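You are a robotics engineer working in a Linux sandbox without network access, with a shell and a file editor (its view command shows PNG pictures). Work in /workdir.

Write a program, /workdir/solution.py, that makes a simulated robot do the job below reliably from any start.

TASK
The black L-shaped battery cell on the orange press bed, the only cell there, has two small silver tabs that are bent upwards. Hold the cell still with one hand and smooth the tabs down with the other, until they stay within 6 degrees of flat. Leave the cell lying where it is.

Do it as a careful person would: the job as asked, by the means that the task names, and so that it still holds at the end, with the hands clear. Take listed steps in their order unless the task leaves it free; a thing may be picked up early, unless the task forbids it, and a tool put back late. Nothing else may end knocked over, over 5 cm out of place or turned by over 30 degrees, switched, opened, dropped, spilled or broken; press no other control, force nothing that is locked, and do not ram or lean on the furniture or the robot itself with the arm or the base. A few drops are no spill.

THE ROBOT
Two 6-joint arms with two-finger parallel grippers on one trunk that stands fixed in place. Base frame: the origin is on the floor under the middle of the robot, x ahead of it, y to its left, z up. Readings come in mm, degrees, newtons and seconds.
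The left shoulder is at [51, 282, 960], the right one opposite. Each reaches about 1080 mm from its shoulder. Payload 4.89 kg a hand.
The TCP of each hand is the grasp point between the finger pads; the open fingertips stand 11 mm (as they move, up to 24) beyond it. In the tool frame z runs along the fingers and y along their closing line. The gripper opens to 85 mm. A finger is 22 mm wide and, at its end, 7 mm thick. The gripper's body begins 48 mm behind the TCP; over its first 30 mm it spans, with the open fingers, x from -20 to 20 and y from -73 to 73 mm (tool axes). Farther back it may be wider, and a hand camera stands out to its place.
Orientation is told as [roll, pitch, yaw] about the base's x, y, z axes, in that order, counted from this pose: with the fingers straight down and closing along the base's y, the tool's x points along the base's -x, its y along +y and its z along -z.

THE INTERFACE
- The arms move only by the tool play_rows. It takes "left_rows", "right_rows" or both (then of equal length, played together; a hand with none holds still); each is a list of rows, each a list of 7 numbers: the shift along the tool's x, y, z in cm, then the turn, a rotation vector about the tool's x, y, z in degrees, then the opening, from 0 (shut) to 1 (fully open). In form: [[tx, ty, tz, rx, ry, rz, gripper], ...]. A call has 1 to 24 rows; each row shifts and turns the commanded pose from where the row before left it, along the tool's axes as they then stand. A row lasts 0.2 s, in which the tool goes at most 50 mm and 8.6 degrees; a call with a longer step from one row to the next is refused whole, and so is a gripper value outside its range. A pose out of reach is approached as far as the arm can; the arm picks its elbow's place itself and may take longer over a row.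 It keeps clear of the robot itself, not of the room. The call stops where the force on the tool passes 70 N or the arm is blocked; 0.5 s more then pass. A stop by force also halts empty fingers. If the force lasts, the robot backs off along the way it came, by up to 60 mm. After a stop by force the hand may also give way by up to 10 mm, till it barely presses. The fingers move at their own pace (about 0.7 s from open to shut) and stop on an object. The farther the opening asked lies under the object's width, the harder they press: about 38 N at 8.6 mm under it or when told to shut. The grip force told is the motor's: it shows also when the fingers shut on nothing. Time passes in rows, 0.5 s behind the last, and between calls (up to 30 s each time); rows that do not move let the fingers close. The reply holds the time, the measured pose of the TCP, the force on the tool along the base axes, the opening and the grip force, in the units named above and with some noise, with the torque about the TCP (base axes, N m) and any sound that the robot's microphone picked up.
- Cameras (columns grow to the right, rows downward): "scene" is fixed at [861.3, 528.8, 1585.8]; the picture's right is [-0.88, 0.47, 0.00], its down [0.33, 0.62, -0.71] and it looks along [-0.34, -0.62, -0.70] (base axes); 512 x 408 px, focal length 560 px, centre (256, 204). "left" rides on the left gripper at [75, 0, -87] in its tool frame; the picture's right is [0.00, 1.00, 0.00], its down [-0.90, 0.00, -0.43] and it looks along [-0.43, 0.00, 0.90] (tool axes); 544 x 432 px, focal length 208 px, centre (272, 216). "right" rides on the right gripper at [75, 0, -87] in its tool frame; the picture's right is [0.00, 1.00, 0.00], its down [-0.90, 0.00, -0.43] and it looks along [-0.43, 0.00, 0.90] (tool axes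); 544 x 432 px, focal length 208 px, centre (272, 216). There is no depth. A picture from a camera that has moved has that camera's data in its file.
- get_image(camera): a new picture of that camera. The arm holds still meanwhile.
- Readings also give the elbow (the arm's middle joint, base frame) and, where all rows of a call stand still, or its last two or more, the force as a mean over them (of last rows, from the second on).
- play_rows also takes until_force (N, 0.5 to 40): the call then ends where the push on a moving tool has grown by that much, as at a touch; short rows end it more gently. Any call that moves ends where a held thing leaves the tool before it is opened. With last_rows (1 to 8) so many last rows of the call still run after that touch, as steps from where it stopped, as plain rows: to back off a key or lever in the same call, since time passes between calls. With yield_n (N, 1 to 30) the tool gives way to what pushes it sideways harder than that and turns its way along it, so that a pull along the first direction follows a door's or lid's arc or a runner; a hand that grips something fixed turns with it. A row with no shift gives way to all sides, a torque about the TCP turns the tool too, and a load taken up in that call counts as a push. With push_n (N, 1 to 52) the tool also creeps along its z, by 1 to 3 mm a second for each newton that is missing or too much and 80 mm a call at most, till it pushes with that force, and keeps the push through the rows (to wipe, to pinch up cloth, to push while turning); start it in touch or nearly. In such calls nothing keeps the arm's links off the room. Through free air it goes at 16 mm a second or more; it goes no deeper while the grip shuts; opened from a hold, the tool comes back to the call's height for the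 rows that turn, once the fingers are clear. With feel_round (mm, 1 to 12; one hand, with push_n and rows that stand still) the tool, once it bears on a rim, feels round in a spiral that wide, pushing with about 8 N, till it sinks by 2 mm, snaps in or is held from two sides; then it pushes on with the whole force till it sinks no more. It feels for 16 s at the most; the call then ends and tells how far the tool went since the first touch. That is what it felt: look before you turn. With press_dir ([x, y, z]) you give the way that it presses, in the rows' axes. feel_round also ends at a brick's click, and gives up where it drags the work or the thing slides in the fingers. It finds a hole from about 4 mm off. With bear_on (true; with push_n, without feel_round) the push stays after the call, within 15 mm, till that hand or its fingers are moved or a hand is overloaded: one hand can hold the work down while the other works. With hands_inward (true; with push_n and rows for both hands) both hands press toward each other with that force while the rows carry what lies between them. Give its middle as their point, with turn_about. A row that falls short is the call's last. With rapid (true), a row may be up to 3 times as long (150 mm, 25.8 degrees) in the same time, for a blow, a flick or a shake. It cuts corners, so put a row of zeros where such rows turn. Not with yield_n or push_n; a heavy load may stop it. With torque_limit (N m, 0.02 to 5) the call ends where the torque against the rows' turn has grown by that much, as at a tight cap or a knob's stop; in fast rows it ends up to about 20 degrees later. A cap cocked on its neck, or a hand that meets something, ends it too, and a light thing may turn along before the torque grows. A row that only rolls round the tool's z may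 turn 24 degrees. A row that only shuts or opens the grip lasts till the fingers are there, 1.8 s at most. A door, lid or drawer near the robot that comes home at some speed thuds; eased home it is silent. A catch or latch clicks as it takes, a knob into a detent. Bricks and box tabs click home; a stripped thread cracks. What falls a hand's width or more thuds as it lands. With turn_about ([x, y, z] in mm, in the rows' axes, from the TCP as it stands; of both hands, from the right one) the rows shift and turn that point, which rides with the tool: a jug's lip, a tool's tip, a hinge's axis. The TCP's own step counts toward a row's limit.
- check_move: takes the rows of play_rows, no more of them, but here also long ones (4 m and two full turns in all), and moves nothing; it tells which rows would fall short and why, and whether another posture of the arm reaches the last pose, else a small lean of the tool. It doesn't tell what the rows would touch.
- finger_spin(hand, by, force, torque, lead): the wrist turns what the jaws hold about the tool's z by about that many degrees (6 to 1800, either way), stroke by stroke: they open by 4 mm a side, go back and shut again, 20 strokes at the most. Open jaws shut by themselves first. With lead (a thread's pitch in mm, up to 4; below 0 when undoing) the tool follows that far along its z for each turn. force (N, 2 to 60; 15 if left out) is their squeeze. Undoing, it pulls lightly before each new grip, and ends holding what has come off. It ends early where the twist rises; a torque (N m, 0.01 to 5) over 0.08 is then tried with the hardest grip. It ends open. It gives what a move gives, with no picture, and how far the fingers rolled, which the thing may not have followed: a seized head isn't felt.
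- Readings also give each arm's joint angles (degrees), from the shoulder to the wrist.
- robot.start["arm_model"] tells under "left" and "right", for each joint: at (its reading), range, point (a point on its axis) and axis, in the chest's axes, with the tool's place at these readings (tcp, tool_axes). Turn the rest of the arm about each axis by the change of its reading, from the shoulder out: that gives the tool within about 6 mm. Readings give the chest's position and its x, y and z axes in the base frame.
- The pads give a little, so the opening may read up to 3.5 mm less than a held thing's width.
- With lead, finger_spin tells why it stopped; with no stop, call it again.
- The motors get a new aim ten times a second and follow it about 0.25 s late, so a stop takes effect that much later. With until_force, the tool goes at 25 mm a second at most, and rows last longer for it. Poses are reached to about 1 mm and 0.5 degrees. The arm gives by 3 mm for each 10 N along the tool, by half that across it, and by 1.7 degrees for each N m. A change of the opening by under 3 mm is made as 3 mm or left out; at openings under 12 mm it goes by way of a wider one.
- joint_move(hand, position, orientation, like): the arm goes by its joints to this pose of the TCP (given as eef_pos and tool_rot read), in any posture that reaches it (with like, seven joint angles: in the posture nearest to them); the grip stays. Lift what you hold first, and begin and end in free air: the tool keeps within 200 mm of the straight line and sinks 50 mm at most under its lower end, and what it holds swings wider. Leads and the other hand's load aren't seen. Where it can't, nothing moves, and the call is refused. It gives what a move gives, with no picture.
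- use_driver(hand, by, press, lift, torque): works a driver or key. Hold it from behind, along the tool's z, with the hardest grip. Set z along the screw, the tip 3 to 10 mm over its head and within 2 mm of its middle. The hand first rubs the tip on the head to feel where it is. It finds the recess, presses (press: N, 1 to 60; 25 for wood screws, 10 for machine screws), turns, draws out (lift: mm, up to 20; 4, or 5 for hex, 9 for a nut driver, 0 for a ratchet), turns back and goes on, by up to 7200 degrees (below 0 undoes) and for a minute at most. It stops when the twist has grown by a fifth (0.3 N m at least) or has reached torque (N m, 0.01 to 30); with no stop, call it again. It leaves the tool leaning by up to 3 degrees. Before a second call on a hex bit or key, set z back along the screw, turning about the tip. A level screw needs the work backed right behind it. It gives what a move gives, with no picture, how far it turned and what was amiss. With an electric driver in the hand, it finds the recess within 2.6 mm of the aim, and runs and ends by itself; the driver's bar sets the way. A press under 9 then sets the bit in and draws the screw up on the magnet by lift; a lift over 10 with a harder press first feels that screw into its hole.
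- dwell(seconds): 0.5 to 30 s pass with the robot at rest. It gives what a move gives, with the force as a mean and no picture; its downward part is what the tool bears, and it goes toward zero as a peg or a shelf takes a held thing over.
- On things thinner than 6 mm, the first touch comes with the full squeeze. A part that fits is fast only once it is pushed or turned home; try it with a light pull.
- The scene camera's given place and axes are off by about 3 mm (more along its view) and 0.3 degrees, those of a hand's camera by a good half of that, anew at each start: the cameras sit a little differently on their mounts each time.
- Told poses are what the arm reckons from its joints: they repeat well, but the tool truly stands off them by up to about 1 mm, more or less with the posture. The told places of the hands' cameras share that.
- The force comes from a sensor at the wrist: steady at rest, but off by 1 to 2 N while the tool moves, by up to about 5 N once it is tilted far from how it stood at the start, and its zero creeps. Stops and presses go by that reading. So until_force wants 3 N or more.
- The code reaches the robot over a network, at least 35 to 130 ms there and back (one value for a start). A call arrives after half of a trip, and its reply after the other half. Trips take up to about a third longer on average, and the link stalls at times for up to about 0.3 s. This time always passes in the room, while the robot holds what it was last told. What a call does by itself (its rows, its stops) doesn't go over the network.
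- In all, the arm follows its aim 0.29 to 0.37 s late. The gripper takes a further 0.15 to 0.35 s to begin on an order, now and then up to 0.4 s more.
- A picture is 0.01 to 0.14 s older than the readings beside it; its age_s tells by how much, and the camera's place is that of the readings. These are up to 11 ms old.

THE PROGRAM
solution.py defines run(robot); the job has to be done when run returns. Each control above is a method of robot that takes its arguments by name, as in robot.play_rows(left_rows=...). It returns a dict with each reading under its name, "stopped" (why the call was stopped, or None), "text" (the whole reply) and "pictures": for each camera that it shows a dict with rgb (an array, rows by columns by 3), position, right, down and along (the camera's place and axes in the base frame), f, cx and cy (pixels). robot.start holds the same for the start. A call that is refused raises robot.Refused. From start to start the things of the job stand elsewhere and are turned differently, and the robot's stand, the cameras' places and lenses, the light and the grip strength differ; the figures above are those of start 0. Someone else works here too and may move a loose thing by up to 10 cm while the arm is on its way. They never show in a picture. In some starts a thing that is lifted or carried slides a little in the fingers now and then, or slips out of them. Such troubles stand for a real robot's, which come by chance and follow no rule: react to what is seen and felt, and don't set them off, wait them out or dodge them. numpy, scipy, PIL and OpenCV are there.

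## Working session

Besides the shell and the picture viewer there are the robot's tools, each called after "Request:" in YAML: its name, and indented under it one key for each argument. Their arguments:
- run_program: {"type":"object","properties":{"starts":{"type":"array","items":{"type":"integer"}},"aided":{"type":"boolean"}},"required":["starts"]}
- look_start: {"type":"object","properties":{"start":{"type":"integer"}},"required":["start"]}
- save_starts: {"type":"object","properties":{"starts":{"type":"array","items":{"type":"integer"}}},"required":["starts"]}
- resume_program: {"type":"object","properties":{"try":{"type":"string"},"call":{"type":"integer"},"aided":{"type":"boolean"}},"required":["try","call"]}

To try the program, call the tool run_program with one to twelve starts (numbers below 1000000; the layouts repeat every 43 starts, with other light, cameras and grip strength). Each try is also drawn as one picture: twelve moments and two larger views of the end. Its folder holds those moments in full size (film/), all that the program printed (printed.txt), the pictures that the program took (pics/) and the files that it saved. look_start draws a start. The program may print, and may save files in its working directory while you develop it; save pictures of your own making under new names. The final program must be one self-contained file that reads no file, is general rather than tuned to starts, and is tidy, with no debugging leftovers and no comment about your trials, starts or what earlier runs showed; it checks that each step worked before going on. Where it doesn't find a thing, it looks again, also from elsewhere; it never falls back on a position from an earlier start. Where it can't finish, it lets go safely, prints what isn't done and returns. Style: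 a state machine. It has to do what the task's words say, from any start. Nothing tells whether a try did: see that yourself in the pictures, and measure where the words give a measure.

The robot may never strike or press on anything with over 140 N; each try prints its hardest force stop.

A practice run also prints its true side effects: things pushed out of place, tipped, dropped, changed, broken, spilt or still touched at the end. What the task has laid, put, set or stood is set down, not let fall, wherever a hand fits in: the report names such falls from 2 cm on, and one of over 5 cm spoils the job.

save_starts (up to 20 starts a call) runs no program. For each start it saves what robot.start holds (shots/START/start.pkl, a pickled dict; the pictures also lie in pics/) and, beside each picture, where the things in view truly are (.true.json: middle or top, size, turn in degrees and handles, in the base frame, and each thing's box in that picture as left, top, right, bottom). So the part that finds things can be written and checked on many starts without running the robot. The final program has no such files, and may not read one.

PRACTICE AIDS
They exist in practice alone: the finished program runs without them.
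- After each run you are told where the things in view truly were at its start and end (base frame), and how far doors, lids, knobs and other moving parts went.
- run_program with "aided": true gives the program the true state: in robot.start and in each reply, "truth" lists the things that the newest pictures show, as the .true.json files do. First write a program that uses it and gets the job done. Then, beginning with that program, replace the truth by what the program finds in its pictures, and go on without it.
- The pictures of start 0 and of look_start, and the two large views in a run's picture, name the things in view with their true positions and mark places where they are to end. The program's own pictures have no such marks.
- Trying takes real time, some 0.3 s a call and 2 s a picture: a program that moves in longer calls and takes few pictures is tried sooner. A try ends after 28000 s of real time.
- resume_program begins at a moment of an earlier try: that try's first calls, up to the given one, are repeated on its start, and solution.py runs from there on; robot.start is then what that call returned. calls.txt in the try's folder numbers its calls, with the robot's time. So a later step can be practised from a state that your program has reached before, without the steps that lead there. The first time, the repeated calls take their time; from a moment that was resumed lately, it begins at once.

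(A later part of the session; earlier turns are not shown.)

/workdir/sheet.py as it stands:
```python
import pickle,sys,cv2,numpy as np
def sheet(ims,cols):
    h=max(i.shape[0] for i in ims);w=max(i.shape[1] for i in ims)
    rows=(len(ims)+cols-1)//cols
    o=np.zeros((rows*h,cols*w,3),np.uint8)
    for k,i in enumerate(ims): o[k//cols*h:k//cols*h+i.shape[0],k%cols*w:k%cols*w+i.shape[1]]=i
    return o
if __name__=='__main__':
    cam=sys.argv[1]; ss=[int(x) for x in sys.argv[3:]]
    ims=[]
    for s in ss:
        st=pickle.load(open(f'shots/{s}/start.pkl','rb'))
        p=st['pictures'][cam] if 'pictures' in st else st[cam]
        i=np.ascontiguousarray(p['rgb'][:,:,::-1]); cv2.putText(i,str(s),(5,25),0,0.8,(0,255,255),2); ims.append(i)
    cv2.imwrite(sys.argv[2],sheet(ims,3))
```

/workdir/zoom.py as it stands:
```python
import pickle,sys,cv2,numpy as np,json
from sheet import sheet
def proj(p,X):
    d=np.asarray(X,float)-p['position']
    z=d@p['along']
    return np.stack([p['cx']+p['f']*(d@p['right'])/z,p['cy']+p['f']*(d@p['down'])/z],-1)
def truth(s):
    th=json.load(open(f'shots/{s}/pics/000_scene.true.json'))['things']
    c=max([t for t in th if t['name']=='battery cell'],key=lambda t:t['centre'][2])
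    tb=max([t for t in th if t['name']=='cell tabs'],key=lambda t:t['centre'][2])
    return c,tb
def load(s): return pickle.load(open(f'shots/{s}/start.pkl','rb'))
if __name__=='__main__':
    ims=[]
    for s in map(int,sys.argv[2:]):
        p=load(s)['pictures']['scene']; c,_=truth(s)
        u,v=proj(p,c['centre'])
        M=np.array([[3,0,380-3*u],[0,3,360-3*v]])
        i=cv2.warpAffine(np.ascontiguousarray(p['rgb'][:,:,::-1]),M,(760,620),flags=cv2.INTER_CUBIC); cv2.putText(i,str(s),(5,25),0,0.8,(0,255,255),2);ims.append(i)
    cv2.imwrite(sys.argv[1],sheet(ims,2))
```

View /workdir/v/a.png

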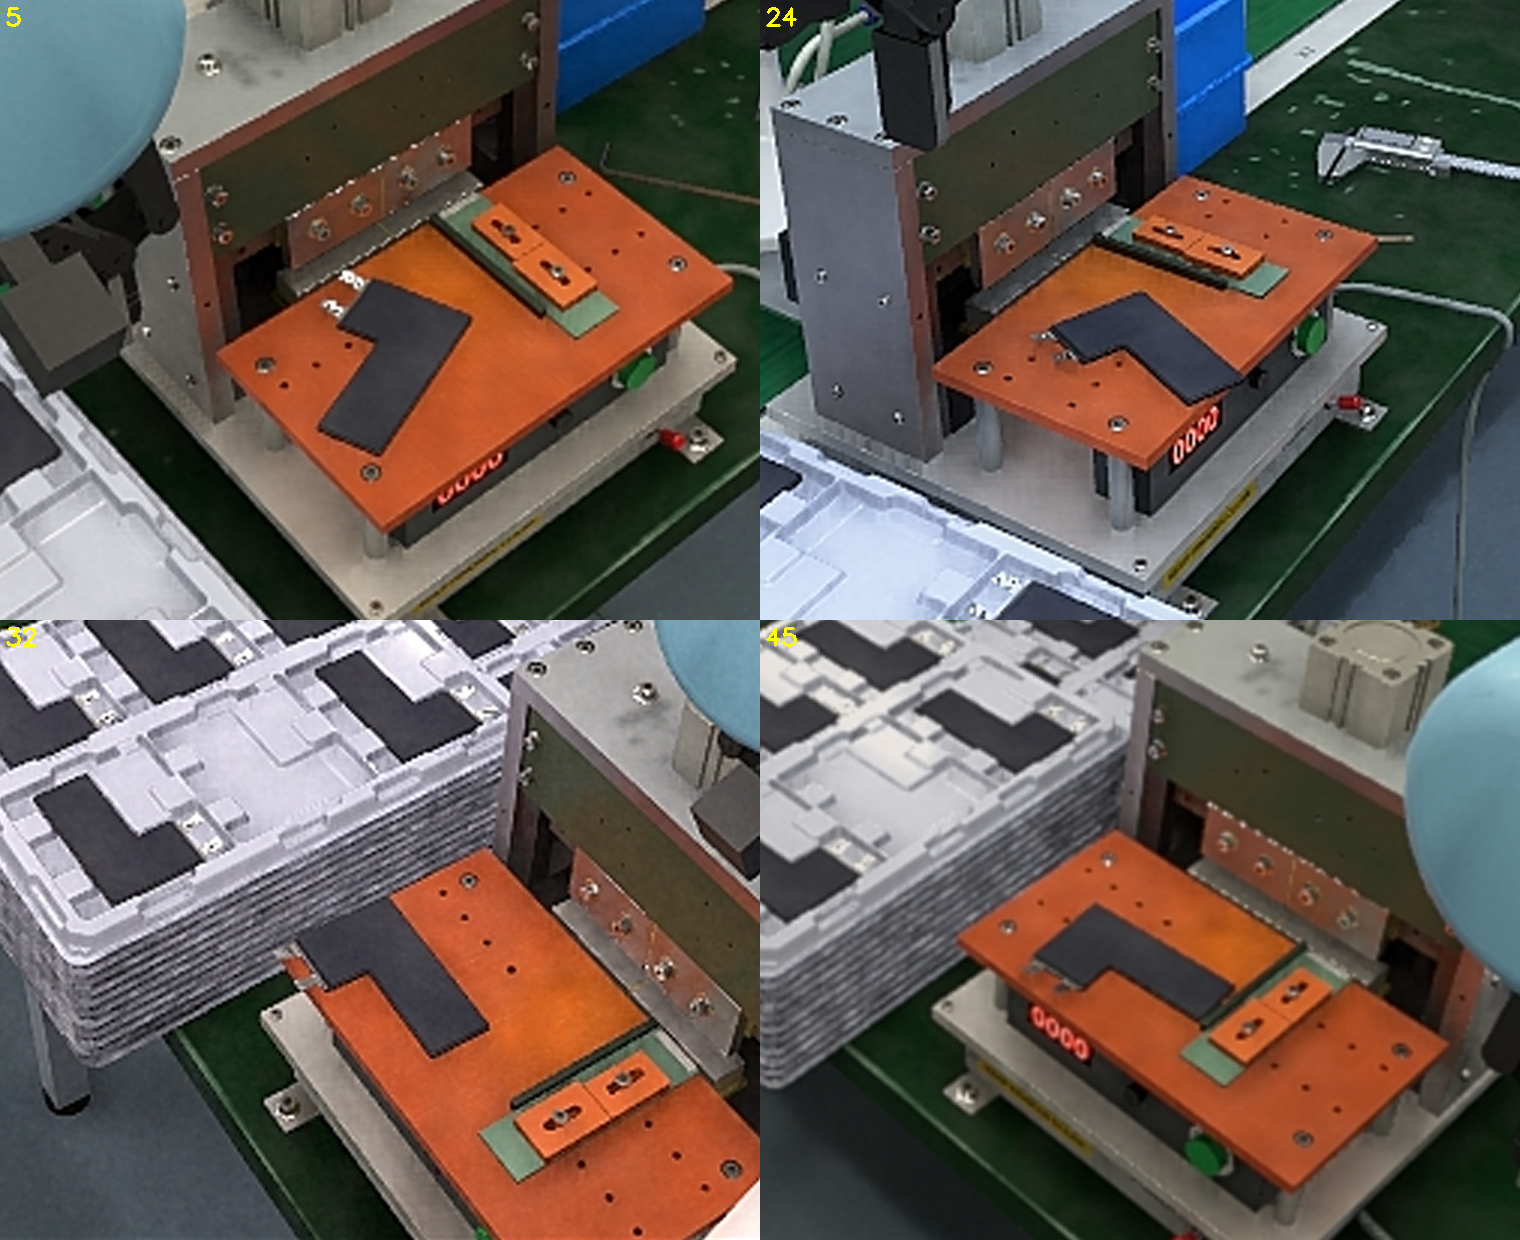

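```bash
cd /workdir; cat > rect.py <<'E'
import sys,cv2,numpy as np
from zoom import *
def rect(p,x0,x1,y0,y1,z,res):
    # image up = +x, left = +y
    xs=np.arange(x1,x0,-res); ys=np.arange(y1,y0,-res)
    X,Y=np.meshgrid(xs,ys,indexing='ij')
    uv=proj(p,np.stack([X,Y,np.full_like(X,z)],-1)).astype(np.float32)
    return cv2.remap(np.ascontiguousarray(p['rgb'][:,:,::-1]),uv[...,0]-0.5,uv[...,1]-0.5,cv2.INTER_CUBIC)
def grid(i,x0,x1,y0,y1,res,step=50):
    for x in range(int(np.ceil(x0/step))*step,int(x1),step):
        r=int((x1-x)/res); cv2.line(i,(0,r),(12,r),(0,255,255),1); cv2.putText(i,str(x),(14,r+4),0,0.4,(0,255,255),1)
        for y in range(int(np.ceil(y0/step))*step,int(y1),step):
            c=int((y1-y)/res); cv2.circle(i,(c,r),1,(255,255,0),-1)
    for y in range(int(np.ceil(y0/step))*step,int(y1),step):
        c=int((y1-y)/res); cv2.line(i,(c,0),(c,12),(0,255,255),1); cv2.putText(i,str(y),(c-10,24),0,0.4,(0,255,255),1)
if __name__=='__main__':
    ims=[]
    for s in map(int,sys.argv[2:]):
        p=load(s)['pictures']['scene']; c,tb=truth(s)
        x,y=c['centre'][:2]
        b=(x-120.,x+130.,y-220.,y+130.)
        i=rect(p,*b,875,0.5); grid(i,*b,0.5)
        for q in (c['centre'],tb['centre'],tb['pivot']): cv2.circle(i,(int((b[3]-q[1])/.5),int((b[1]-q[0])/.5)),3,(255,0,255),1)
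        cv2.putText(i,str(s),(5,55),0,0.8,(0,255,255),2);ims.append(i)
    cv2.imwrite(sys.argv[1],sheet(ims,2))
E
python3 rect.py v/a.png 0 2 5 24 32 1
```

```text
(no output)
```

View /workdir/v/a.png

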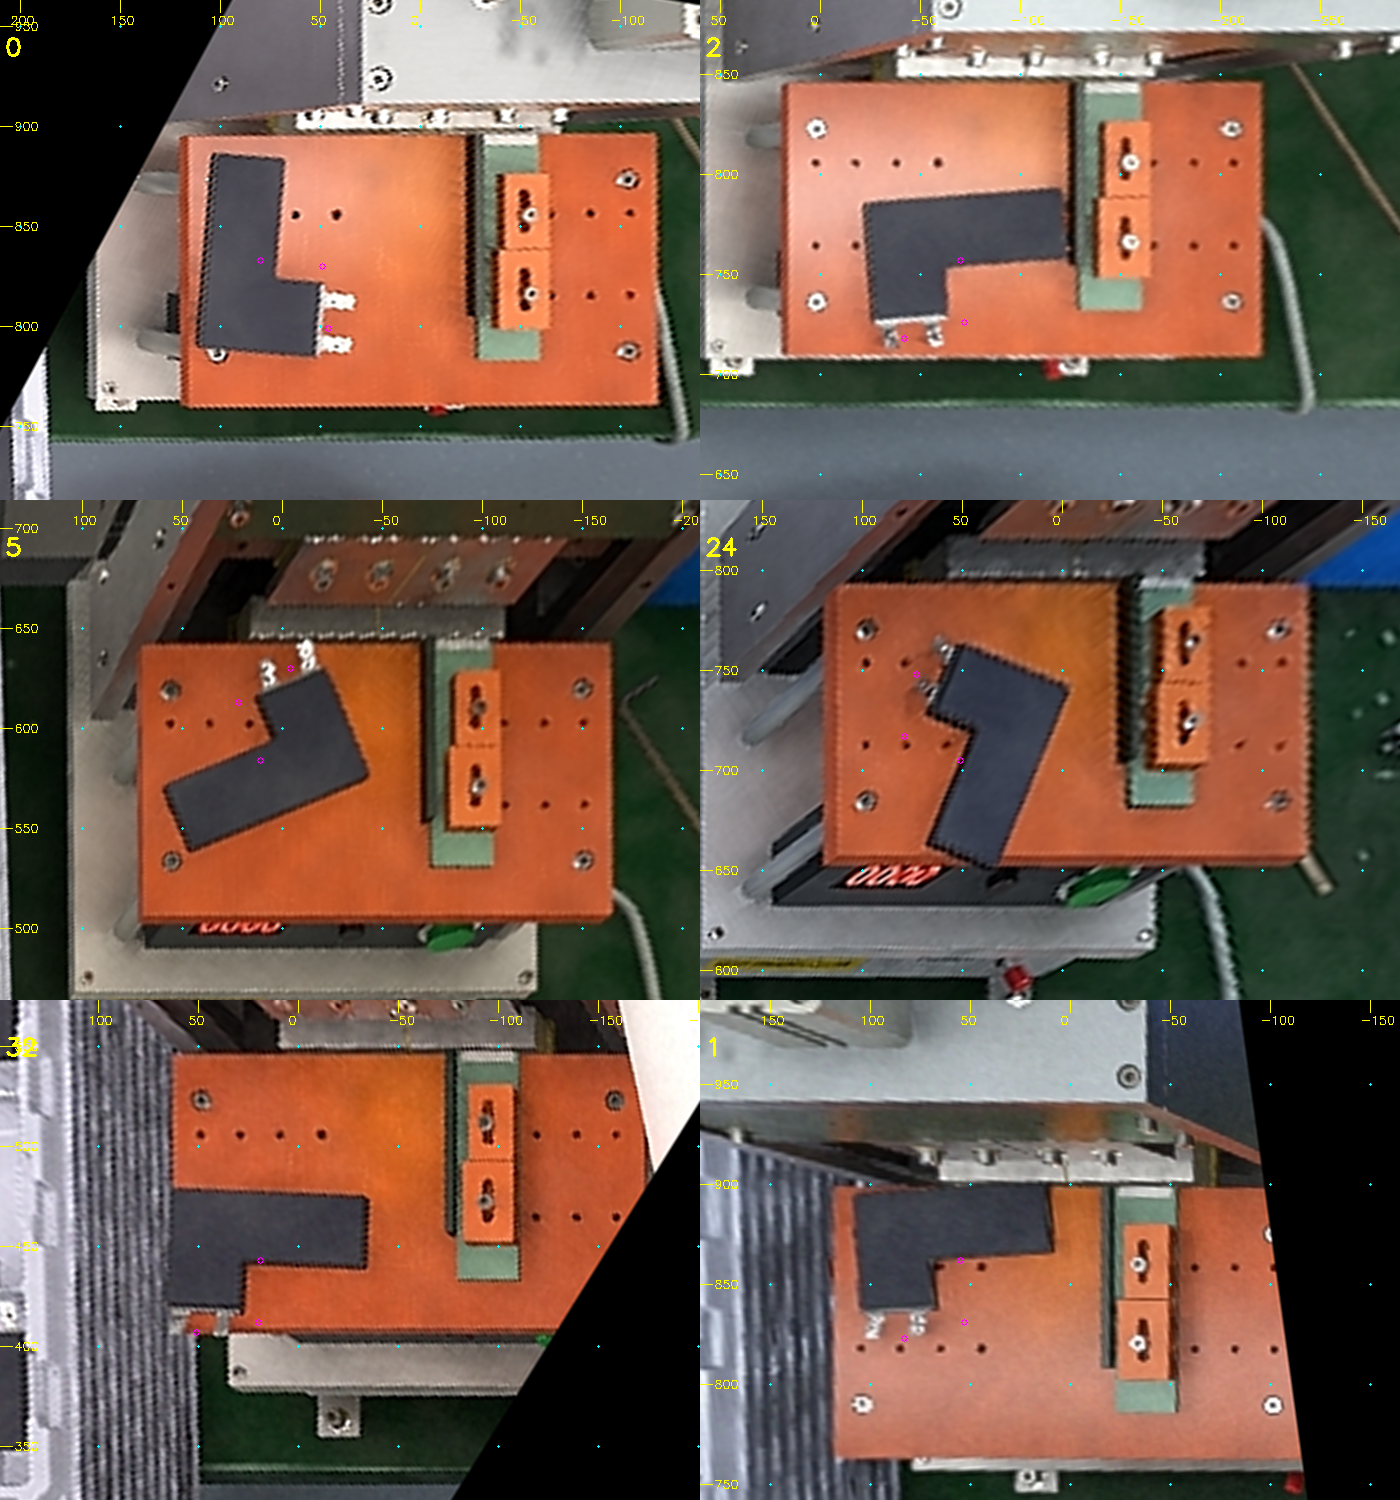

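```bash
cd /workdir; cat > lib0.py <<'E'
import numpy as np, cv2, pickle, os
from scipy.spatial.transform import Rotation as Rot
R0=np.diag([-1.,1,-1])
def rpy2R(r): return Rot.from_euler('xyz',r,degrees=True).as_matrix()@R0
def R2rpy(R): return Rot.from_matrix(R@R0).as_euler('xyz',degrees=True)
def unit(v): v=np.asarray(v,float); return v/np.linalg.norm(v)
def frame(z,xh):
    z=unit(z); x=unit(np.asarray(xh,float)-z*(z@xh)); return np.stack([x,np.cross(z,x),z],1)
class Bot:
    def __init__(s,robot):
        s.r=robot; s.last=robot.start; s.g={'left':1.,'right':1.}; s.log=[]
        for h in s.g: s.g[h]=1. if s.last[h+'_finger_gap']>40 else 0.
    def pose(s,h): return np.array(s.last[h+'_eef_pos'],float),rpy2R(s.last[h+'_tool_rot'])
    def rows(s,p0,Ra,p1,Rb,n,g):
        rv=Rot.from_matrix(Ra.T@Rb).as_rotvec()/n; dR=Rot.from_rotvec(rv).as_matrix(); out=[];R=Ra
        for k in range(n):
            out.append([*(R.T@(p1-p0)/n/10),*np.degrees(rv),g]); R=R@dR
        return [[float(x) for x in r] for r in out]
    def move(s,mm=40,deg=7.5,hold=0,**kw):
        T={h:kw.pop(h) for h in ('left','right') if h in kw}
        n=1
        for h,(p,R) in T.items():
            p0,Ra=s.pose(h); n=max(n,int(np.ceil(np.linalg.norm(p-p0)/mm)),int(np.ceil(np.degrees(Rot.from_matrix(Ra.T@R).magnitude())/deg)))
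        rows={h+'_rows':s.rows(*s.pose(h),np.asarray(p,float),R,n,s.g[h])+[[0,0,0,0,0,0,s.g[h]]]*hold for h,(p,R) in T.items()}
        n+=hold
        for k in range(0,n,24):
            s.last=s.r.play_rows(**{a:b[k:k+24] for a,b in rows.items()},**kw)
            if s.last['stopped']: print('STOPPED',s.last['stopped']); break
        return s.last
    def pic(s,c,tag=''):
        r=s.r.get_image(camera=c); s.log.append((tag,c,r)); return r['pictures'][c]
    def save(s): pickle.dump(s.log,open('log.pkl','wb'))
    def show(s,tag,h):
        l=s.last; print(tag,h,'t',l['time'],l[h+'_eef_pos'],l[h+'_tool_rot'],'F',l[h+'_force'],'M',l[h+'_moment'],l['stopped'])
def tru(r):
    th=r['truth']
    if isinstance(th,dict): th=th['things']
    c=max([t for t in th if t['name']=='battery cell'],key=lambda t:t['centre'][2])
    tb=max([t for t in th if t['name']=='cell tabs'],key=lambda t:t['centre'][2])
    return c,tb
def campose(cp,look,xh):
    # tool pose that puts the camera at cp looking at look; tool x toward xh
    a=unit(np.asarray(look,float)-cp); Rc=frame(a,xh)
    th=np.arcsin(0.43); R=Rc@Rot.from_euler('y',th).as_matrix()
    return cp-R@np.array([75,0,-87.]),R
E
cat > e1.py <<'E'
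def run(robot):
    b=Bot(robot); print(os.getcwd(),os.listdir('.')); print(type(robot.start['truth']))
    c,tb=tru(robot.start); C=np.array(c['centre']); T=np.array(tb['centre'])
    b.g={'left':0.,'right':0.}
    RL=frame([np.sin(np.radians(20)),0,-np.cos(np.radians(20))],[-1,0,0])
    r=b.move(left=(C+[-100,0,150],RL),right=b.pose('right')); print(r['text']); print(r.keys(), r['pictures'].keys())
    b.pic('left','a'); b.pic('scene','a')
    b.move(left=(C+[-30,-20,60],RL)); b.show('b','left'); b.pic('left','b'); b.pic('scene','b')
    # right camera views left hand from the side
    P=b.pose('left')[0]
    b.move(right=campose(P+np.array([-40,-300,200.]),P+[-30,0,60],[-1,0,0])); b.show('c','right'); b.pic('right','c')
    b.move(right=campose(P+np.array([-40,-300,100.]),P+[-30,0,20],[0,-1,-1])); b.show('d','right'); b.pic('right','d'); b.pic('scene','d')
    b.move(left=(C+[-250,200,200],RL),right=(C+[-250,-200,200],RL))
    b.move(right=(np.array([700,0,1000.]),frame([1,0,-1],[-1,0,0]))); b.show('e','right'); b.pic('right','e')
    b.move(right=(np.array([750,-100,1100.]),frame([0.3,0,-1],[-1,0,0]))); b.show('f','right'); b.pic('right','f')
    b.move(right=(np.array([780,30,930.]),frame([1,0,-1],[-1,0,0]))); b.show('g','right'); b.pic('right','g')
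    b.save()
E
cat lib0.py e1.py > solution.py
```

```text
(no output)
```

Request:
run_program:
  starts: [0]
  aided: true

```text
start 0: the program ran to its end; ended at 21 s after 18 calls; force stops 0; side effects: none; picture: runs/004_start0/film.png
truly, at the start (base frame, mm): battery cell middle [833.0, 80.0, 877.0], turned 175.0 degrees; cell tabs middle [799.0, 46.0, 878.0], turned to 18.0 degrees (shut 0.0, open 20.0); battery cell middle [730.0, 249.0, 862.0], turned -89.0 degrees; battery cell middle [727.0, 372.0, 862.0], turned -89.0 degrees; cell tabs middle [768.0, 219.0, 863.0], turned to 12.7 degrees (shut 0.0, open 20.0); cell tabs middle [764.0, 343.0, 863.0], turned to 17.4 degrees (shut 0.0, open 20.0); green press button middle [768.0, -60.0, 836.0], slid to -0.0 (shut 0.0, open 3.0); cell tray middle [826.0, 313.0, 861.0], turned -89.0 degrees; battery cell middle [826.0, 375.0, 862.0], turned -88.0 degrees; cell tray middle [826.0, 313.0, 852.0], turned -89.0 degrees; cell tray middle [826.0, 313.0, 842.0], turned -89.0 degrees
truly, at the end (base frame, mm): battery cell middle [833.0, 80.0, 877.0], turned 175.0 degrees; cell tabs middle [799.0, 46.0, 878.0], turned to 18.0 degrees (shut 0.0, open 20.0); counter reset button middle [771.0, -8.0, 836.0], slid to -0.0 (shut 0.0, open 2.0); green press button middle [768.0, -60.0, 836.0], slid to -0.0 (shut 0.0, open 3.0); press ram middle [929.0, 0.0, 931.0], slid to 0.0 (shut 0.0, open 10.0); press power switch middle [748.0, -70.0, 789.0], turned to 22.0 degrees (shut -22.0, open 22.0); cell tabs middle [768.0, 219.0, 863.0], turned to 12.7 degrees (shut 0.0, open 20.0); battery cell middle [730.0, 249.0, 862.0], turned -89.0 degrees; battery cell middle [928.0, 253.0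, 862.0], turned -89.0 degrees; cell tabs middle [965.0, 223.0, 863.0], turned to 16.5 degrees (shut 0.0, open 20.0); cell tray middle [826.0, 313.0, 861.0], turned -89.0 degrees; cell tray middle [826.0, 313.0, 852.0], turned -89.0 degrees; cell tray middle [826.0, 313.0, 842.0], turned -89.0 degrees; cell tray middle [826.0, 313.0, 833.0], turned -89.0 degrees; cell tray middle [826.0, 313.0, 823.0], turned -89.0 degrees; cell tray middle [826.0, 313.0, 814.0], turned -89.0 degrees
truly, parts that move: cell tabs turns from 0 (shut) to 20 (open) degrees: 18 at the start, 18 to 18 on the way, 18 at the end; cell tabs turns from 0 (shut) to 20 (open) degrees: 12.7 at the start, 12.7 to 12.7 on the way, 12.7 at the end; cell tabs turns from 0 (shut) to 20 (open) degrees: 17.4 at the start, 17.4 to 17.4 on the way, 17.4 at the end; green press button slides from 0 (shut) to 3 (open) mm: -0 at the start, -0 to -0 on the way, -0 at the end; press ram slides from 0 (shut) to 10 (open) mm: 0 at the start, 0 to 0 on the way, 0 at the end; counter reset button slides from 0 (shut) to 2 (open) mm: -0 at the start, -0 to -0 on the way, -0 at the end; press power switch turns from -22 (shut) to 22 (open) degrees: 22 at the start, 22 to 22 on the way, 22 at the end; cell tabs turns from 0 (shut) to 20 (open) degrees: 16.5 at the start, 16.5 to 16.5 on the way, 16.5 at the end
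/workdir/runs/004_start0 ['.link', 'solution.py', 'printed.txt', 'pics']
<class 'list'>
time: 2.4
left_eef_pos: [732.9, 80.3, 1026.8]
left_tool_rot: [0.0, -19.9, 0.1]
left_force: [0.6, 0.4, 0.7]
left_moment: [-0.03, 0.11, 0.0]
left_finger_gap: 0.0
left_gripper_force: 30.6
left_joint angles: [18.6, 27.8, 0.0, 79.0, 125.7, 96.3, 17.7]
left_elbow: [246.1, 349.9, 1335.7]
right_eef_pos: [527.1, -188.8, 1142.2]
right_tool_rot: [0.0, 0.0, 0.0]
right_force: [0.1, 0.8, 0.3]
right_moment: [-0.11, 0.01, -0.01]
right_finger_gap: 0.0
right_gripper_force: 31.0
right_joint angles: [11.5, 1.6, 0.0, 88.5, 90.1, 90.0, 11.5]
right_elbow: [69.9, -411.2, 1385.0]
left joints allow a turn about the tool's z of: [190.0, -150.0]
right joints allow a turn about the tool's z of: [160.0, -180.0]
chest position: [-0.1, -0.1, 960.0]
chest axes: [[1.0, -0.0001, 0.0], [0.0001, 1.0, 0.0], [0.0, 0.0, 1.0]]
dict_keys(['stopped', 'text', 'time', 'left_eef_pos', 'left_tool_rot', 'left_force', 'left_moment', 'left_finger_gap', 'left_gripper_force', 'left_joint angles', 'left_elbow', 'right_eef_pos', 'right_tool_rot', 'right_force', 'right_moment', 'right_finger_gap', 'right_gripper_force', 'right_joint angles', 'right_elbow', "left joints allow a turn about the tool's z of", "right joints allow a turn about the tool's z of", 'chest position', 'chest axes', 'truth', 'pictures']) dict_keys([])
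b left t 4.2 [803.4, 59.8, 937.3] [0.1, -20.0, 0.2] F [0.3, 0.7, 0.9] M [-0.06, 0.09, -0.03] None
c right t 7.5 [796.5, -141.1, 1090.6] [66.5, 9.7, 21.2] F [-0.4, -0.3, -4.0] M [0.61, 0.16, 0.05] None
d right t 11.3 [766.7, -124.5, 1039.3] [-2.3, -49.9, 90.9] F [-1.0, -0.5, -2.4] M [0.36, -0.14, -0.02] None
e right t 16.9 [700.8, -0.7, 1000.1] [0.2, -44.5, -0.5] F [-0.4, 0.4, 0.6] M [-0.08, -0.02, -0.04] None
f right t 18.6 [749.2, -99.1, 1099.9] [0.2, -17.2, 0.0] F [0.0, 0.5, 0.0] M [-0.1, 0.0, -0.02] None
g right t 20.9 [779.5, 29.3, 930.0] [-0.4, -44.8, 0.3] F [-1.2, 0.8, 1.0] M [-0.11, -0.05, -0.07] None
```

```bash
cd /workdir; ls runs/004_start0 runs/004_start0/*/; cat runs/004_start0/calls.txt; cat > vl.py <<'E'
import pickle,sys,cv2,numpy as np
from sheet import sheet
L=pickle.load(open(sys.argv[1]+'/log.pkl','rb'))
ims=[]
idx=[int(a) for a in sys.argv[2:]] or range(len(L))
for k in idx:
    tag,c,r=L[k]
    i=np.ascontiguousarray(r['pictures'][c]['rgb'][:,:,::-1]); cv2.putText(i,f'{k} {tag} {c}',(5,25),0,0.7,(0,255,255),2); ims.append(i)
cv2.imwrite('v/a.png',sheet(ims,3))
E
python3 vl.py runs/004_start0
```

```text
runs/004_start0:
calls.txt
film
film.png
log.pkl
pics
printed.txt
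solution.py

runs/004_start0/film/:
00_0s.png
01_3s.png
02_3s.png
03_5s.png
04_5s.png
05_11s.png
06_11s.png
07_12s.png
08_12s.png
09_17s.png
10_17s.png
11_21s.png

runs/004_start0/pics/:
000_left.json
000_left.png
000_right.json
000_right.png
000_scene.json
000_scene.png
002_left.json
002_left.png
003_scene.json
003_scene.png
005_left.json
005_left.png
006_scene.json
006_scene.png
008_right.json
008_right.png
011_right.json
011_right.png
012_scene.json
012_scene.png
016_right.json
016_right.png
018_right.json
018_right.png
020_right.json
020_right.png
1 2.4 s play_rows
2 2.6 s get_image
3 2.7 s get_image
4 4.2 s play_rows
5 4.3 s get_image
6 4.5 s get_image
7 7.5 s play_rows
8 7.6 s get_image
9 11.3 s play_rows
10 11.4 s get_image
11 11.6 s get_image
12 15.0 s play_rows
13 16.9 s play_rows
14 17.0 s get_image
15 18.6 s play_rows
16 18.8 s get_image
17 20.9 s play_rows
18 21.0 s get_image
```

View /workdir/v/a.png

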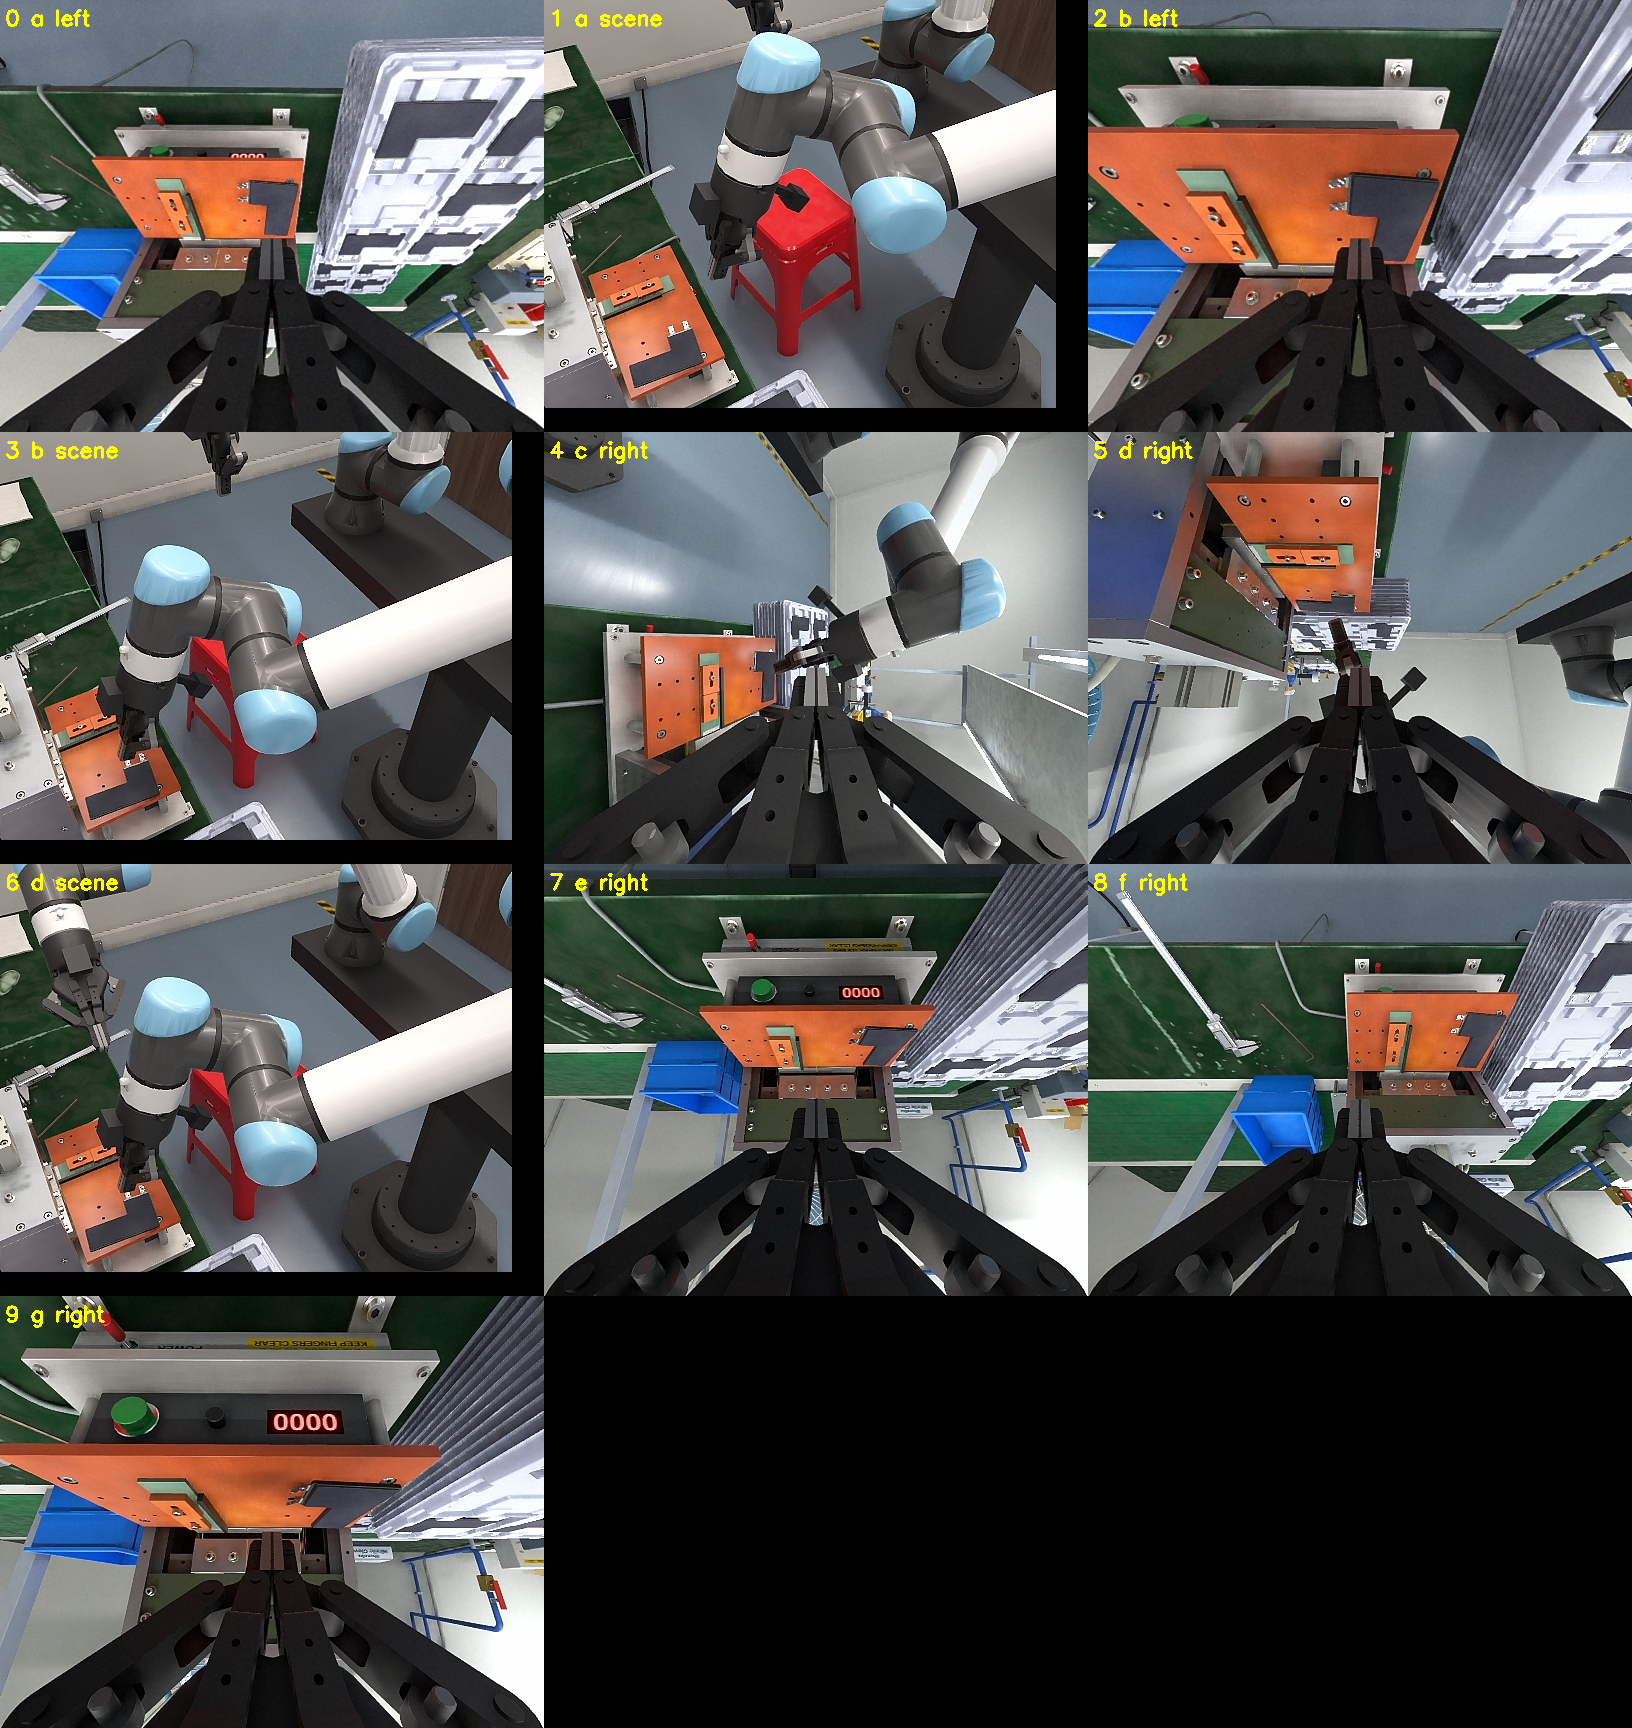

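```bash
cd /workdir; cat > m1.py <<'E'
from rect import *
L=pickle.load(open('runs/004_start0/log.pkl','rb'))
p=L[2][2]['pictures']['left']; print({k:v for k,v in p.items() if k!='rgb'})
b=(775.,895.,20.,125.)
i=rect(p,*b,878,0.125); grid(i,*b,0.125,10)
j=cv2.resize(np.ascontiguousarray(p['rgb'][160:270,230:360,::-1]),None,fx=7,fy=7,interpolation=cv2.INTER_CUBIC)
cv2.imwrite('v/a.png',sheet([i,j],2))
E
python3 m1.py
```

```text
{'position': array([702.6,  59.6, 994.3]), 'right': array([-2.4e-03,  1.0e+00,  6.0e-04]), 'down': array([0.7006, 0.0013, 0.7135]), 'along': array([ 0.7135,  0.0022, -0.7006]), 'f': 208.0, 'cx': 272.0, 'cy': 216.0, 'age_s': 0.027}
```

View /workdir/v/a.png

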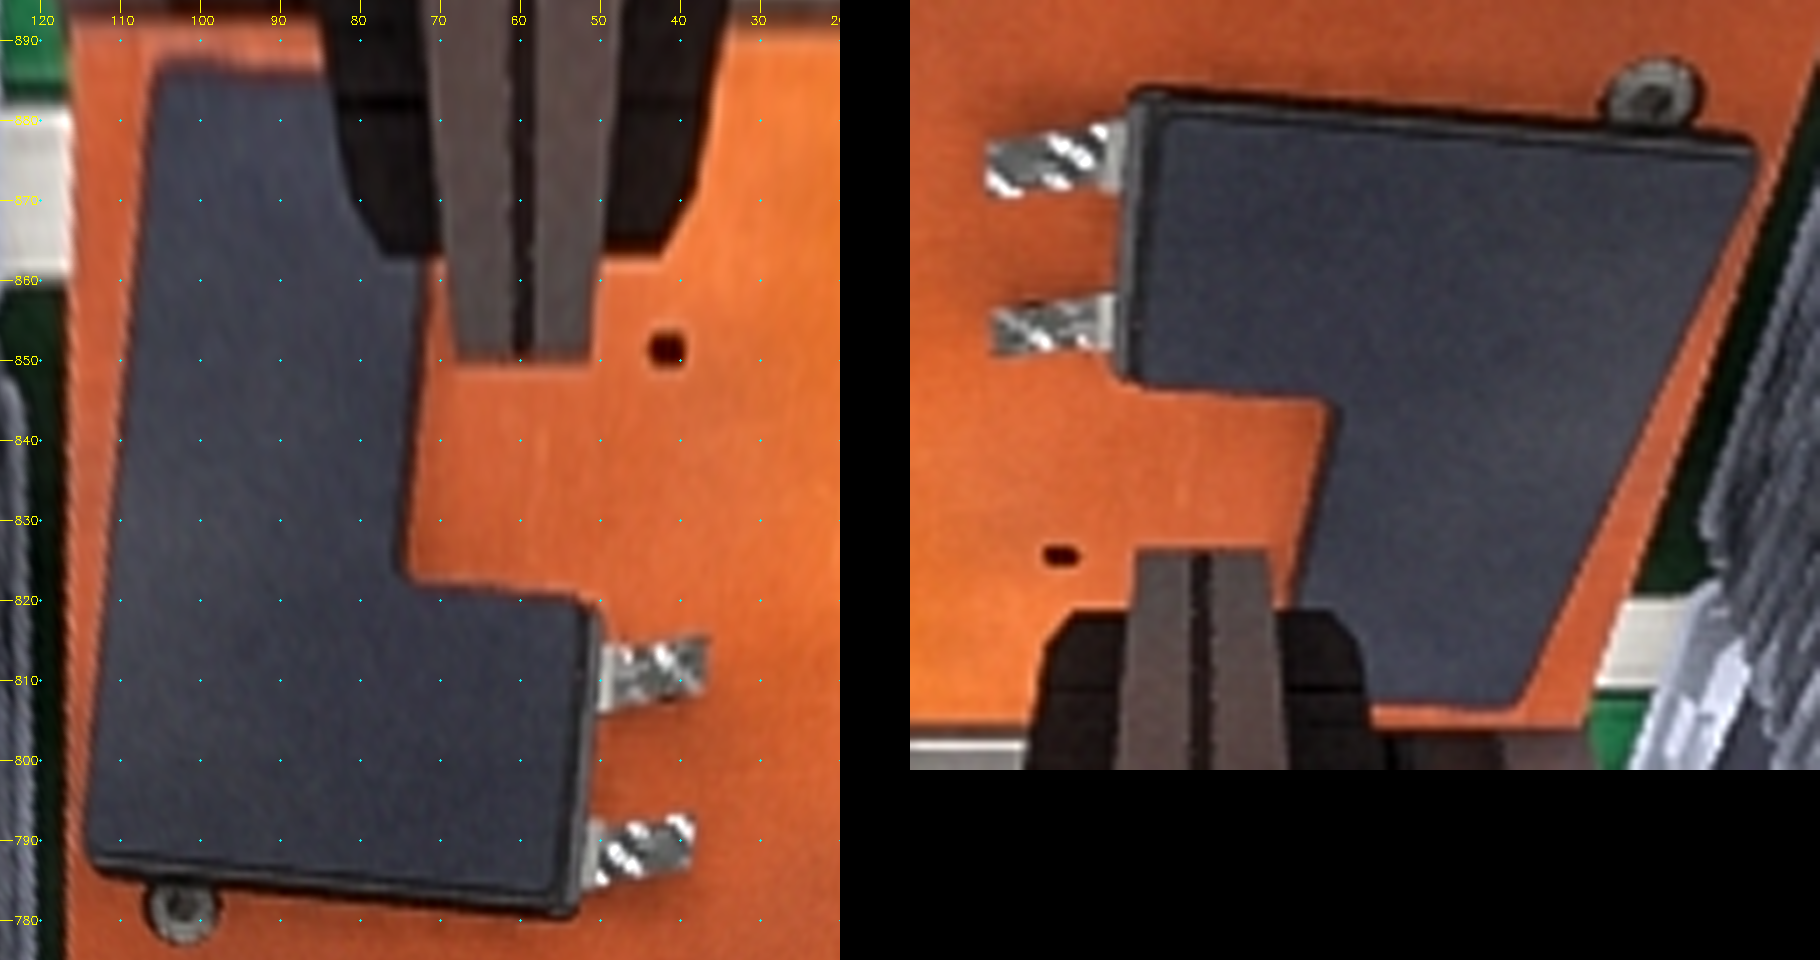

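```bash
cd /workdir; cat >> lib0.py <<'E'
def lean(a,az,xh=(-1,0,0)):
    # hand's back end leans by a degrees toward azimuth az
    a,az=np.radians([a,az]); return frame(-np.array([np.sin(a)*np.cos(az),np.sin(a)*np.sin(az),np.cos(a)]),np.array(xh,float))
def corner(R):
    cs=np.array([[sx*11,sy*7,24.] for sx in(-1,1) for sy in(-1,1)])@R.T
    return cs[cs[:,2]<cs[:,2].min()+0.5].mean(0)
E
cat > e2.py <<'E'
def run(robot):
    b=Bot(robot)
    c,tb=tru(robot.start); C=np.array(c['centre']); T=np.array(tb['centre'])
    b.g={'left':0.,'right':0.}
    b.move(left=b.pose('left'),right=(np.array([750,0,1050.]),lean(0,0)))
    for R in (lean(0,0),lean(25,180),lean(25,-90),lean(30,-135)):
        P=np.array([800,10,875.])-corner(R)
        b.move(right=(P+[0,0,30],R)); b.move(right=(P+[0,0,5],R),hold=3); b.show('above','right')
        b.move(right=(P+[0,0,-5],R),mm=0.8,until_force=4); b.show('touch','right')
        for k in range(4):
            b.last=robot.dwell(seconds=0.5); p,Rm=b.pose('right'); print('   z',(p+corner(Rm))[2].round(2),b.last['right_force'],b.last['right_moment'])
            b.move(right=(p+[0,0,-1],Rm))
        b.move(right=(P+[0,0,30],R))
    RL=lean(33,130); RR=lean(25,-90)
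    PL=np.array([860,88,879.])-corner(RL)
    PR=np.array([800,39,876.])-corner(RR)
    b.move(left=(PL+[-60,60,150],RL),right=(PR+[0,0,30],RR))
    b.move(left=(PL+[0,0,6],RL),hold=3); b.show('above','left')
    b.move(left=(PL+[0,0,-6],RL),mm=0.8,until_force=4); b.show('touch','left')
    b.pic('right','pre'); b.pic('left','pre'); b.pic('scene','pre')
    b.move(right=(PR+[0,0,7],RR),hold=3)
    for k in range(14):
        p,Rm=b.pose('right'); b.move(right=(p+[0,0,-0.8],Rm),hold=3); p,Rm=b.pose('right')
        print('   z',(p+corner(Rm)).round(2),b.last['right_force'],b.last['right_moment'],'L',b.last['left_force'],tru(b.last)[1]['now'])
    b.pic('right','down');print(tru(b.log[-1][2]))
    b.move(right=(PR+[0,0,20],RR),hold=3)
    b.pic('right','up');print(tru(b.log[-1][2]))
    robot.dwell(seconds=10)
    b.pic('right','up');print(tru(b.log[-1][2]))
    b.move(left=(PL+[0,0,30],RL))
    b.save()
E
cat lib0.py e2.py > solution.py
```

```text
(no output)
```

Request:
run_program:
  starts: [0]
  aided: true

```text
start 0: the program ran to its end; ended at 116 s after 76 calls; force stops 0; side effects: none; picture: runs/005_start0/film.png
truly, at the start (base frame, mm): battery cell middle [833.0, 80.0, 877.0], turned 175.0 degrees; cell tabs middle [799.0, 46.0, 878.0], turned to 18.0 degrees (shut 0.0, open 20.0); battery cell middle [730.0, 249.0, 862.0], turned -89.0 degrees; battery cell middle [727.0, 372.0, 862.0], turned -89.0 degrees; cell tabs middle [768.0, 219.0, 863.0], turned to 12.7 degrees (shut 0.0, open 20.0); cell tabs middle [764.0, 343.0, 863.0], turned to 17.4 degrees (shut 0.0, open 20.0); green press button middle [768.0, -60.0, 836.0], slid to -0.0 (shut 0.0, open 3.0); cell tray middle [826.0, 313.0, 861.0], turned -89.0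 degrees; battery cell middle [826.0, 375.0, 862.0], turned -88.0 degrees; cell tray middle [826.0, 313.0, 852.0], turned -89.0 degrees; cell tray middle [826.0, 313.0, 842.0], turned -89.0 degrees
truly, at the end (base frame, mm): battery cell middle [834.0, 80.0, 877.0], turned 175.0 degrees; cell tabs middle [800.0, 46.0, 877.0], turned to 4.5 degrees (shut 0.0, open 20.0); press ram middle [929.0, 0.0, 931.0], slid to 0.0 (shut 0.0, open 10.0); green press button middle [768.0, -60.0, 836.0], slid to -0.0 (shut 0.0, open 3.0); cell tabs middle [768.0, 219.0, 863.0], turned to 12.7 degrees (shut 0.0, open 20.0); press power switch middle [748.0, -70.0, 789.0], turned to 22.0 degrees (shut -22.0, open 22.0); battery cell middle [928.0, 253.0, 862.0], turned -89.0 degrees; cell tabs middle [965.0, 223.0, 863.0], turned to 16.5 degrees (shut 0.0, open 20.0); battery cell middle [730.0, 249.0, 862.0], turned -89.0 degrees; cell tray middle [826.0, 313.0, 861.0], turned -89.0 degrees; cell tray middle [826.0, 313.0, 852.0], turned -89.0 degrees; cell tray middle [826.0, 313.0, 842.0], turned -89.0 degrees; cell tray middle [826.0, 313.0, 833.0], turned -89.0 degrees; cell tray middle [826.0, 313.0, 823.0], turned -89.0 degrees; cell tray middle [826.0, 313.0, 814.0], turned -89.0 degrees; cell tray middle [826.0, 313.0, 804.0], turned -89.0 degrees
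truly, parts that move: cell tabs turns from 0 (shut) to 20 (open) degrees: 18 at the start, -4 to 18 on the way, -4 at the end; cell tabs turns from 0 (shut) to 20 (open) degrees: 12.7 at the start, 12.7 to 12.7 on the way, 12.7 at the end; cell tabs turns from 0 (shut) to 20 (open) degrees: 17.4 at the start, 17.4 to 17.4 on the way, 17.4 at the end; green press button slides from 0 (shut) to 3 (open) mm: -0 at the start, -0 to -0 on the way, -0 at the end; press ram slides from 0 (shut) to 10 (open) mm: 0 at the start, 0 to 0 on the way, 0 at the end; press power switch turns from -22 (shut) to 22 (open) degrees: 22 at the start, 22 to 22 on the way, 22 at the end; cell tabs turns from 0 (shut) to 20 (open) degrees: 18 at the start, 4.5 to 18 on the way, 4.5 at the end; cell tabs turns from 0 (shut) to 20 (open) degrees: 17.4 at the start, 17.4 to 17.4 on the way, 17.4 at the end
lies on the row's line, as far along as the tool got
touch left t 76.5 [862.7, 93.1, 903.6] [-28.0, -18.3, 9.7] F [1.2, 0.4, 1.7] M [0.01, 0.12, -0.04] stopped in row 16 (left hand): the force on the tool changed by as much as was asked; the commanded pose now lies on the row's line, as far along as the tool got
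   z [799.96  39.01 881.68] [-1.2, 0.1, -1.3] [0.09, -0.17, -0.03] L [1.5, 0.6, 0.7] 17.9
   z [799.96  39.01 880.98] [-1.3, -0.3, -1.0] [0.13, -0.17, -0.04] L [1.2, 0.8, 0.9] 17.9
   z [799.96  39.01 881.08] [-1.0, -0.2, -0.9] [0.11, -0.13, -0.03] L [1.2, 0.5, 0.8] 17.9
   z [800.06  39.11 879.88] [-1.1, -0.2, -1.2] [0.12, -0.14, -0.02] L [1.3, 0.7, 0.9] 17.9
   z [799.86  39.07 878.97] [-0.8, -0.5, -1.5] [0.17, -0.12, -0.01] L [1.1, 0.6, 1.0] 15.5
   z [799.76  38.97 877.97] [-0.5, -0.2, -1.1] [0.1, -0.08, 0.01] L [1.2, 0.8, 0.7] 11.0
   z [799.76  38.97 877.97] [-0.5, -0.5, -1.1] [0.14, -0.07, 0.02] L [1.2, 0.7, 0.9] 11.2
   z [799.86  39.01 877.08] [-0.7, 0.1, -0.6] [0.05, -0.12, 0.0] L [1.5, 0.5, 0.9] 6.7
   z [799.66  38.91 875.88] [-0.9, -0.2, -0.7] [0.1, -0.13, -0.01] L [1.2, 0.7, 0.9] 2.0
   z [799.76  39.01 874.98] [-1.0, 0.4, -0.3] [-0.01, -0.15, -0.03] L [1.2, 0.6, 0.6] -2.9
   z [799.76  39.11 874.58] [-1.2, 0.8, 1.4] [0.0, -0.18, -0.03] L [1.2, 0.6, 0.7] -4.0
   z [799.76  39.01 874.48] [-1.2, 0.8, 2.3] [0.02, -0.18, -0.05] L [1.3, 0.5, 1.1] -4.0
   z [799.71  39.21 874.38] [-1.3, 0.7, 3.8] [0.03, -0.15, -0.03] L [1.4, 0.4, 1.2] -4.0
   z [799.71  39.21 874.38] [-1.3, 0.8, 3.9] [0.02, -0.15, -0.02] L [1.5, 0.4, 1.0] -4.0
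({'name': 'battery cell', 'centre': [833.0, 80.0, 877.0], 'size': [98.0, 61.0, 4.0], 'yaw': 175.0, 'tilt': 0, 'foot_top_z': [875.0, 879.0]}, {'name': 'cell tabs', 'centre': [799.0, 46.0, 876.0], 'moves': 'turns', 'axis': [-1.0, 0.09, 0.0], 'pivot': [830.0, 49.0, 876.0], 'now': -4.0, 'shut_open': [0.0, 20.0]})
({'name': 'battery cell', 'centre': [834.0, 80.0, 877.0], 'size': [98.0, 61.0, 4.0], 'yaw': 175.0, 'tilt': 0, 'foot_top_z': [875.0, 879.0]}, {'name': 'cell tabs', 'centre': [800.0, 46.0, 877.0], 'moves': 'turns', 'axis': [-1.0, 0.09, 0.0], 'pivot': [831.0, 49.0, 876.0], 'now': 4.7, 'shut_open': [0.0, 20.0]})
({'name': 'battery cell', 'centre': [834.0, 80.0, 877.0], 'size': [98.0, 61.0, 4.0], 'yaw': 175.0, 'tilt': 0, 'foot_top_z': [875.0, 879.0]}, {'name': 'cell tabs', 'centre': [800.0, 46.0, 877.0], 'moves': 'turns', 'axis': [-1.0, 0.09, 0.0], 'pivot': [831.0, 49.0, 876.0], 'now': 4.5, 'shut_open': [0.0, 20.0]})
```

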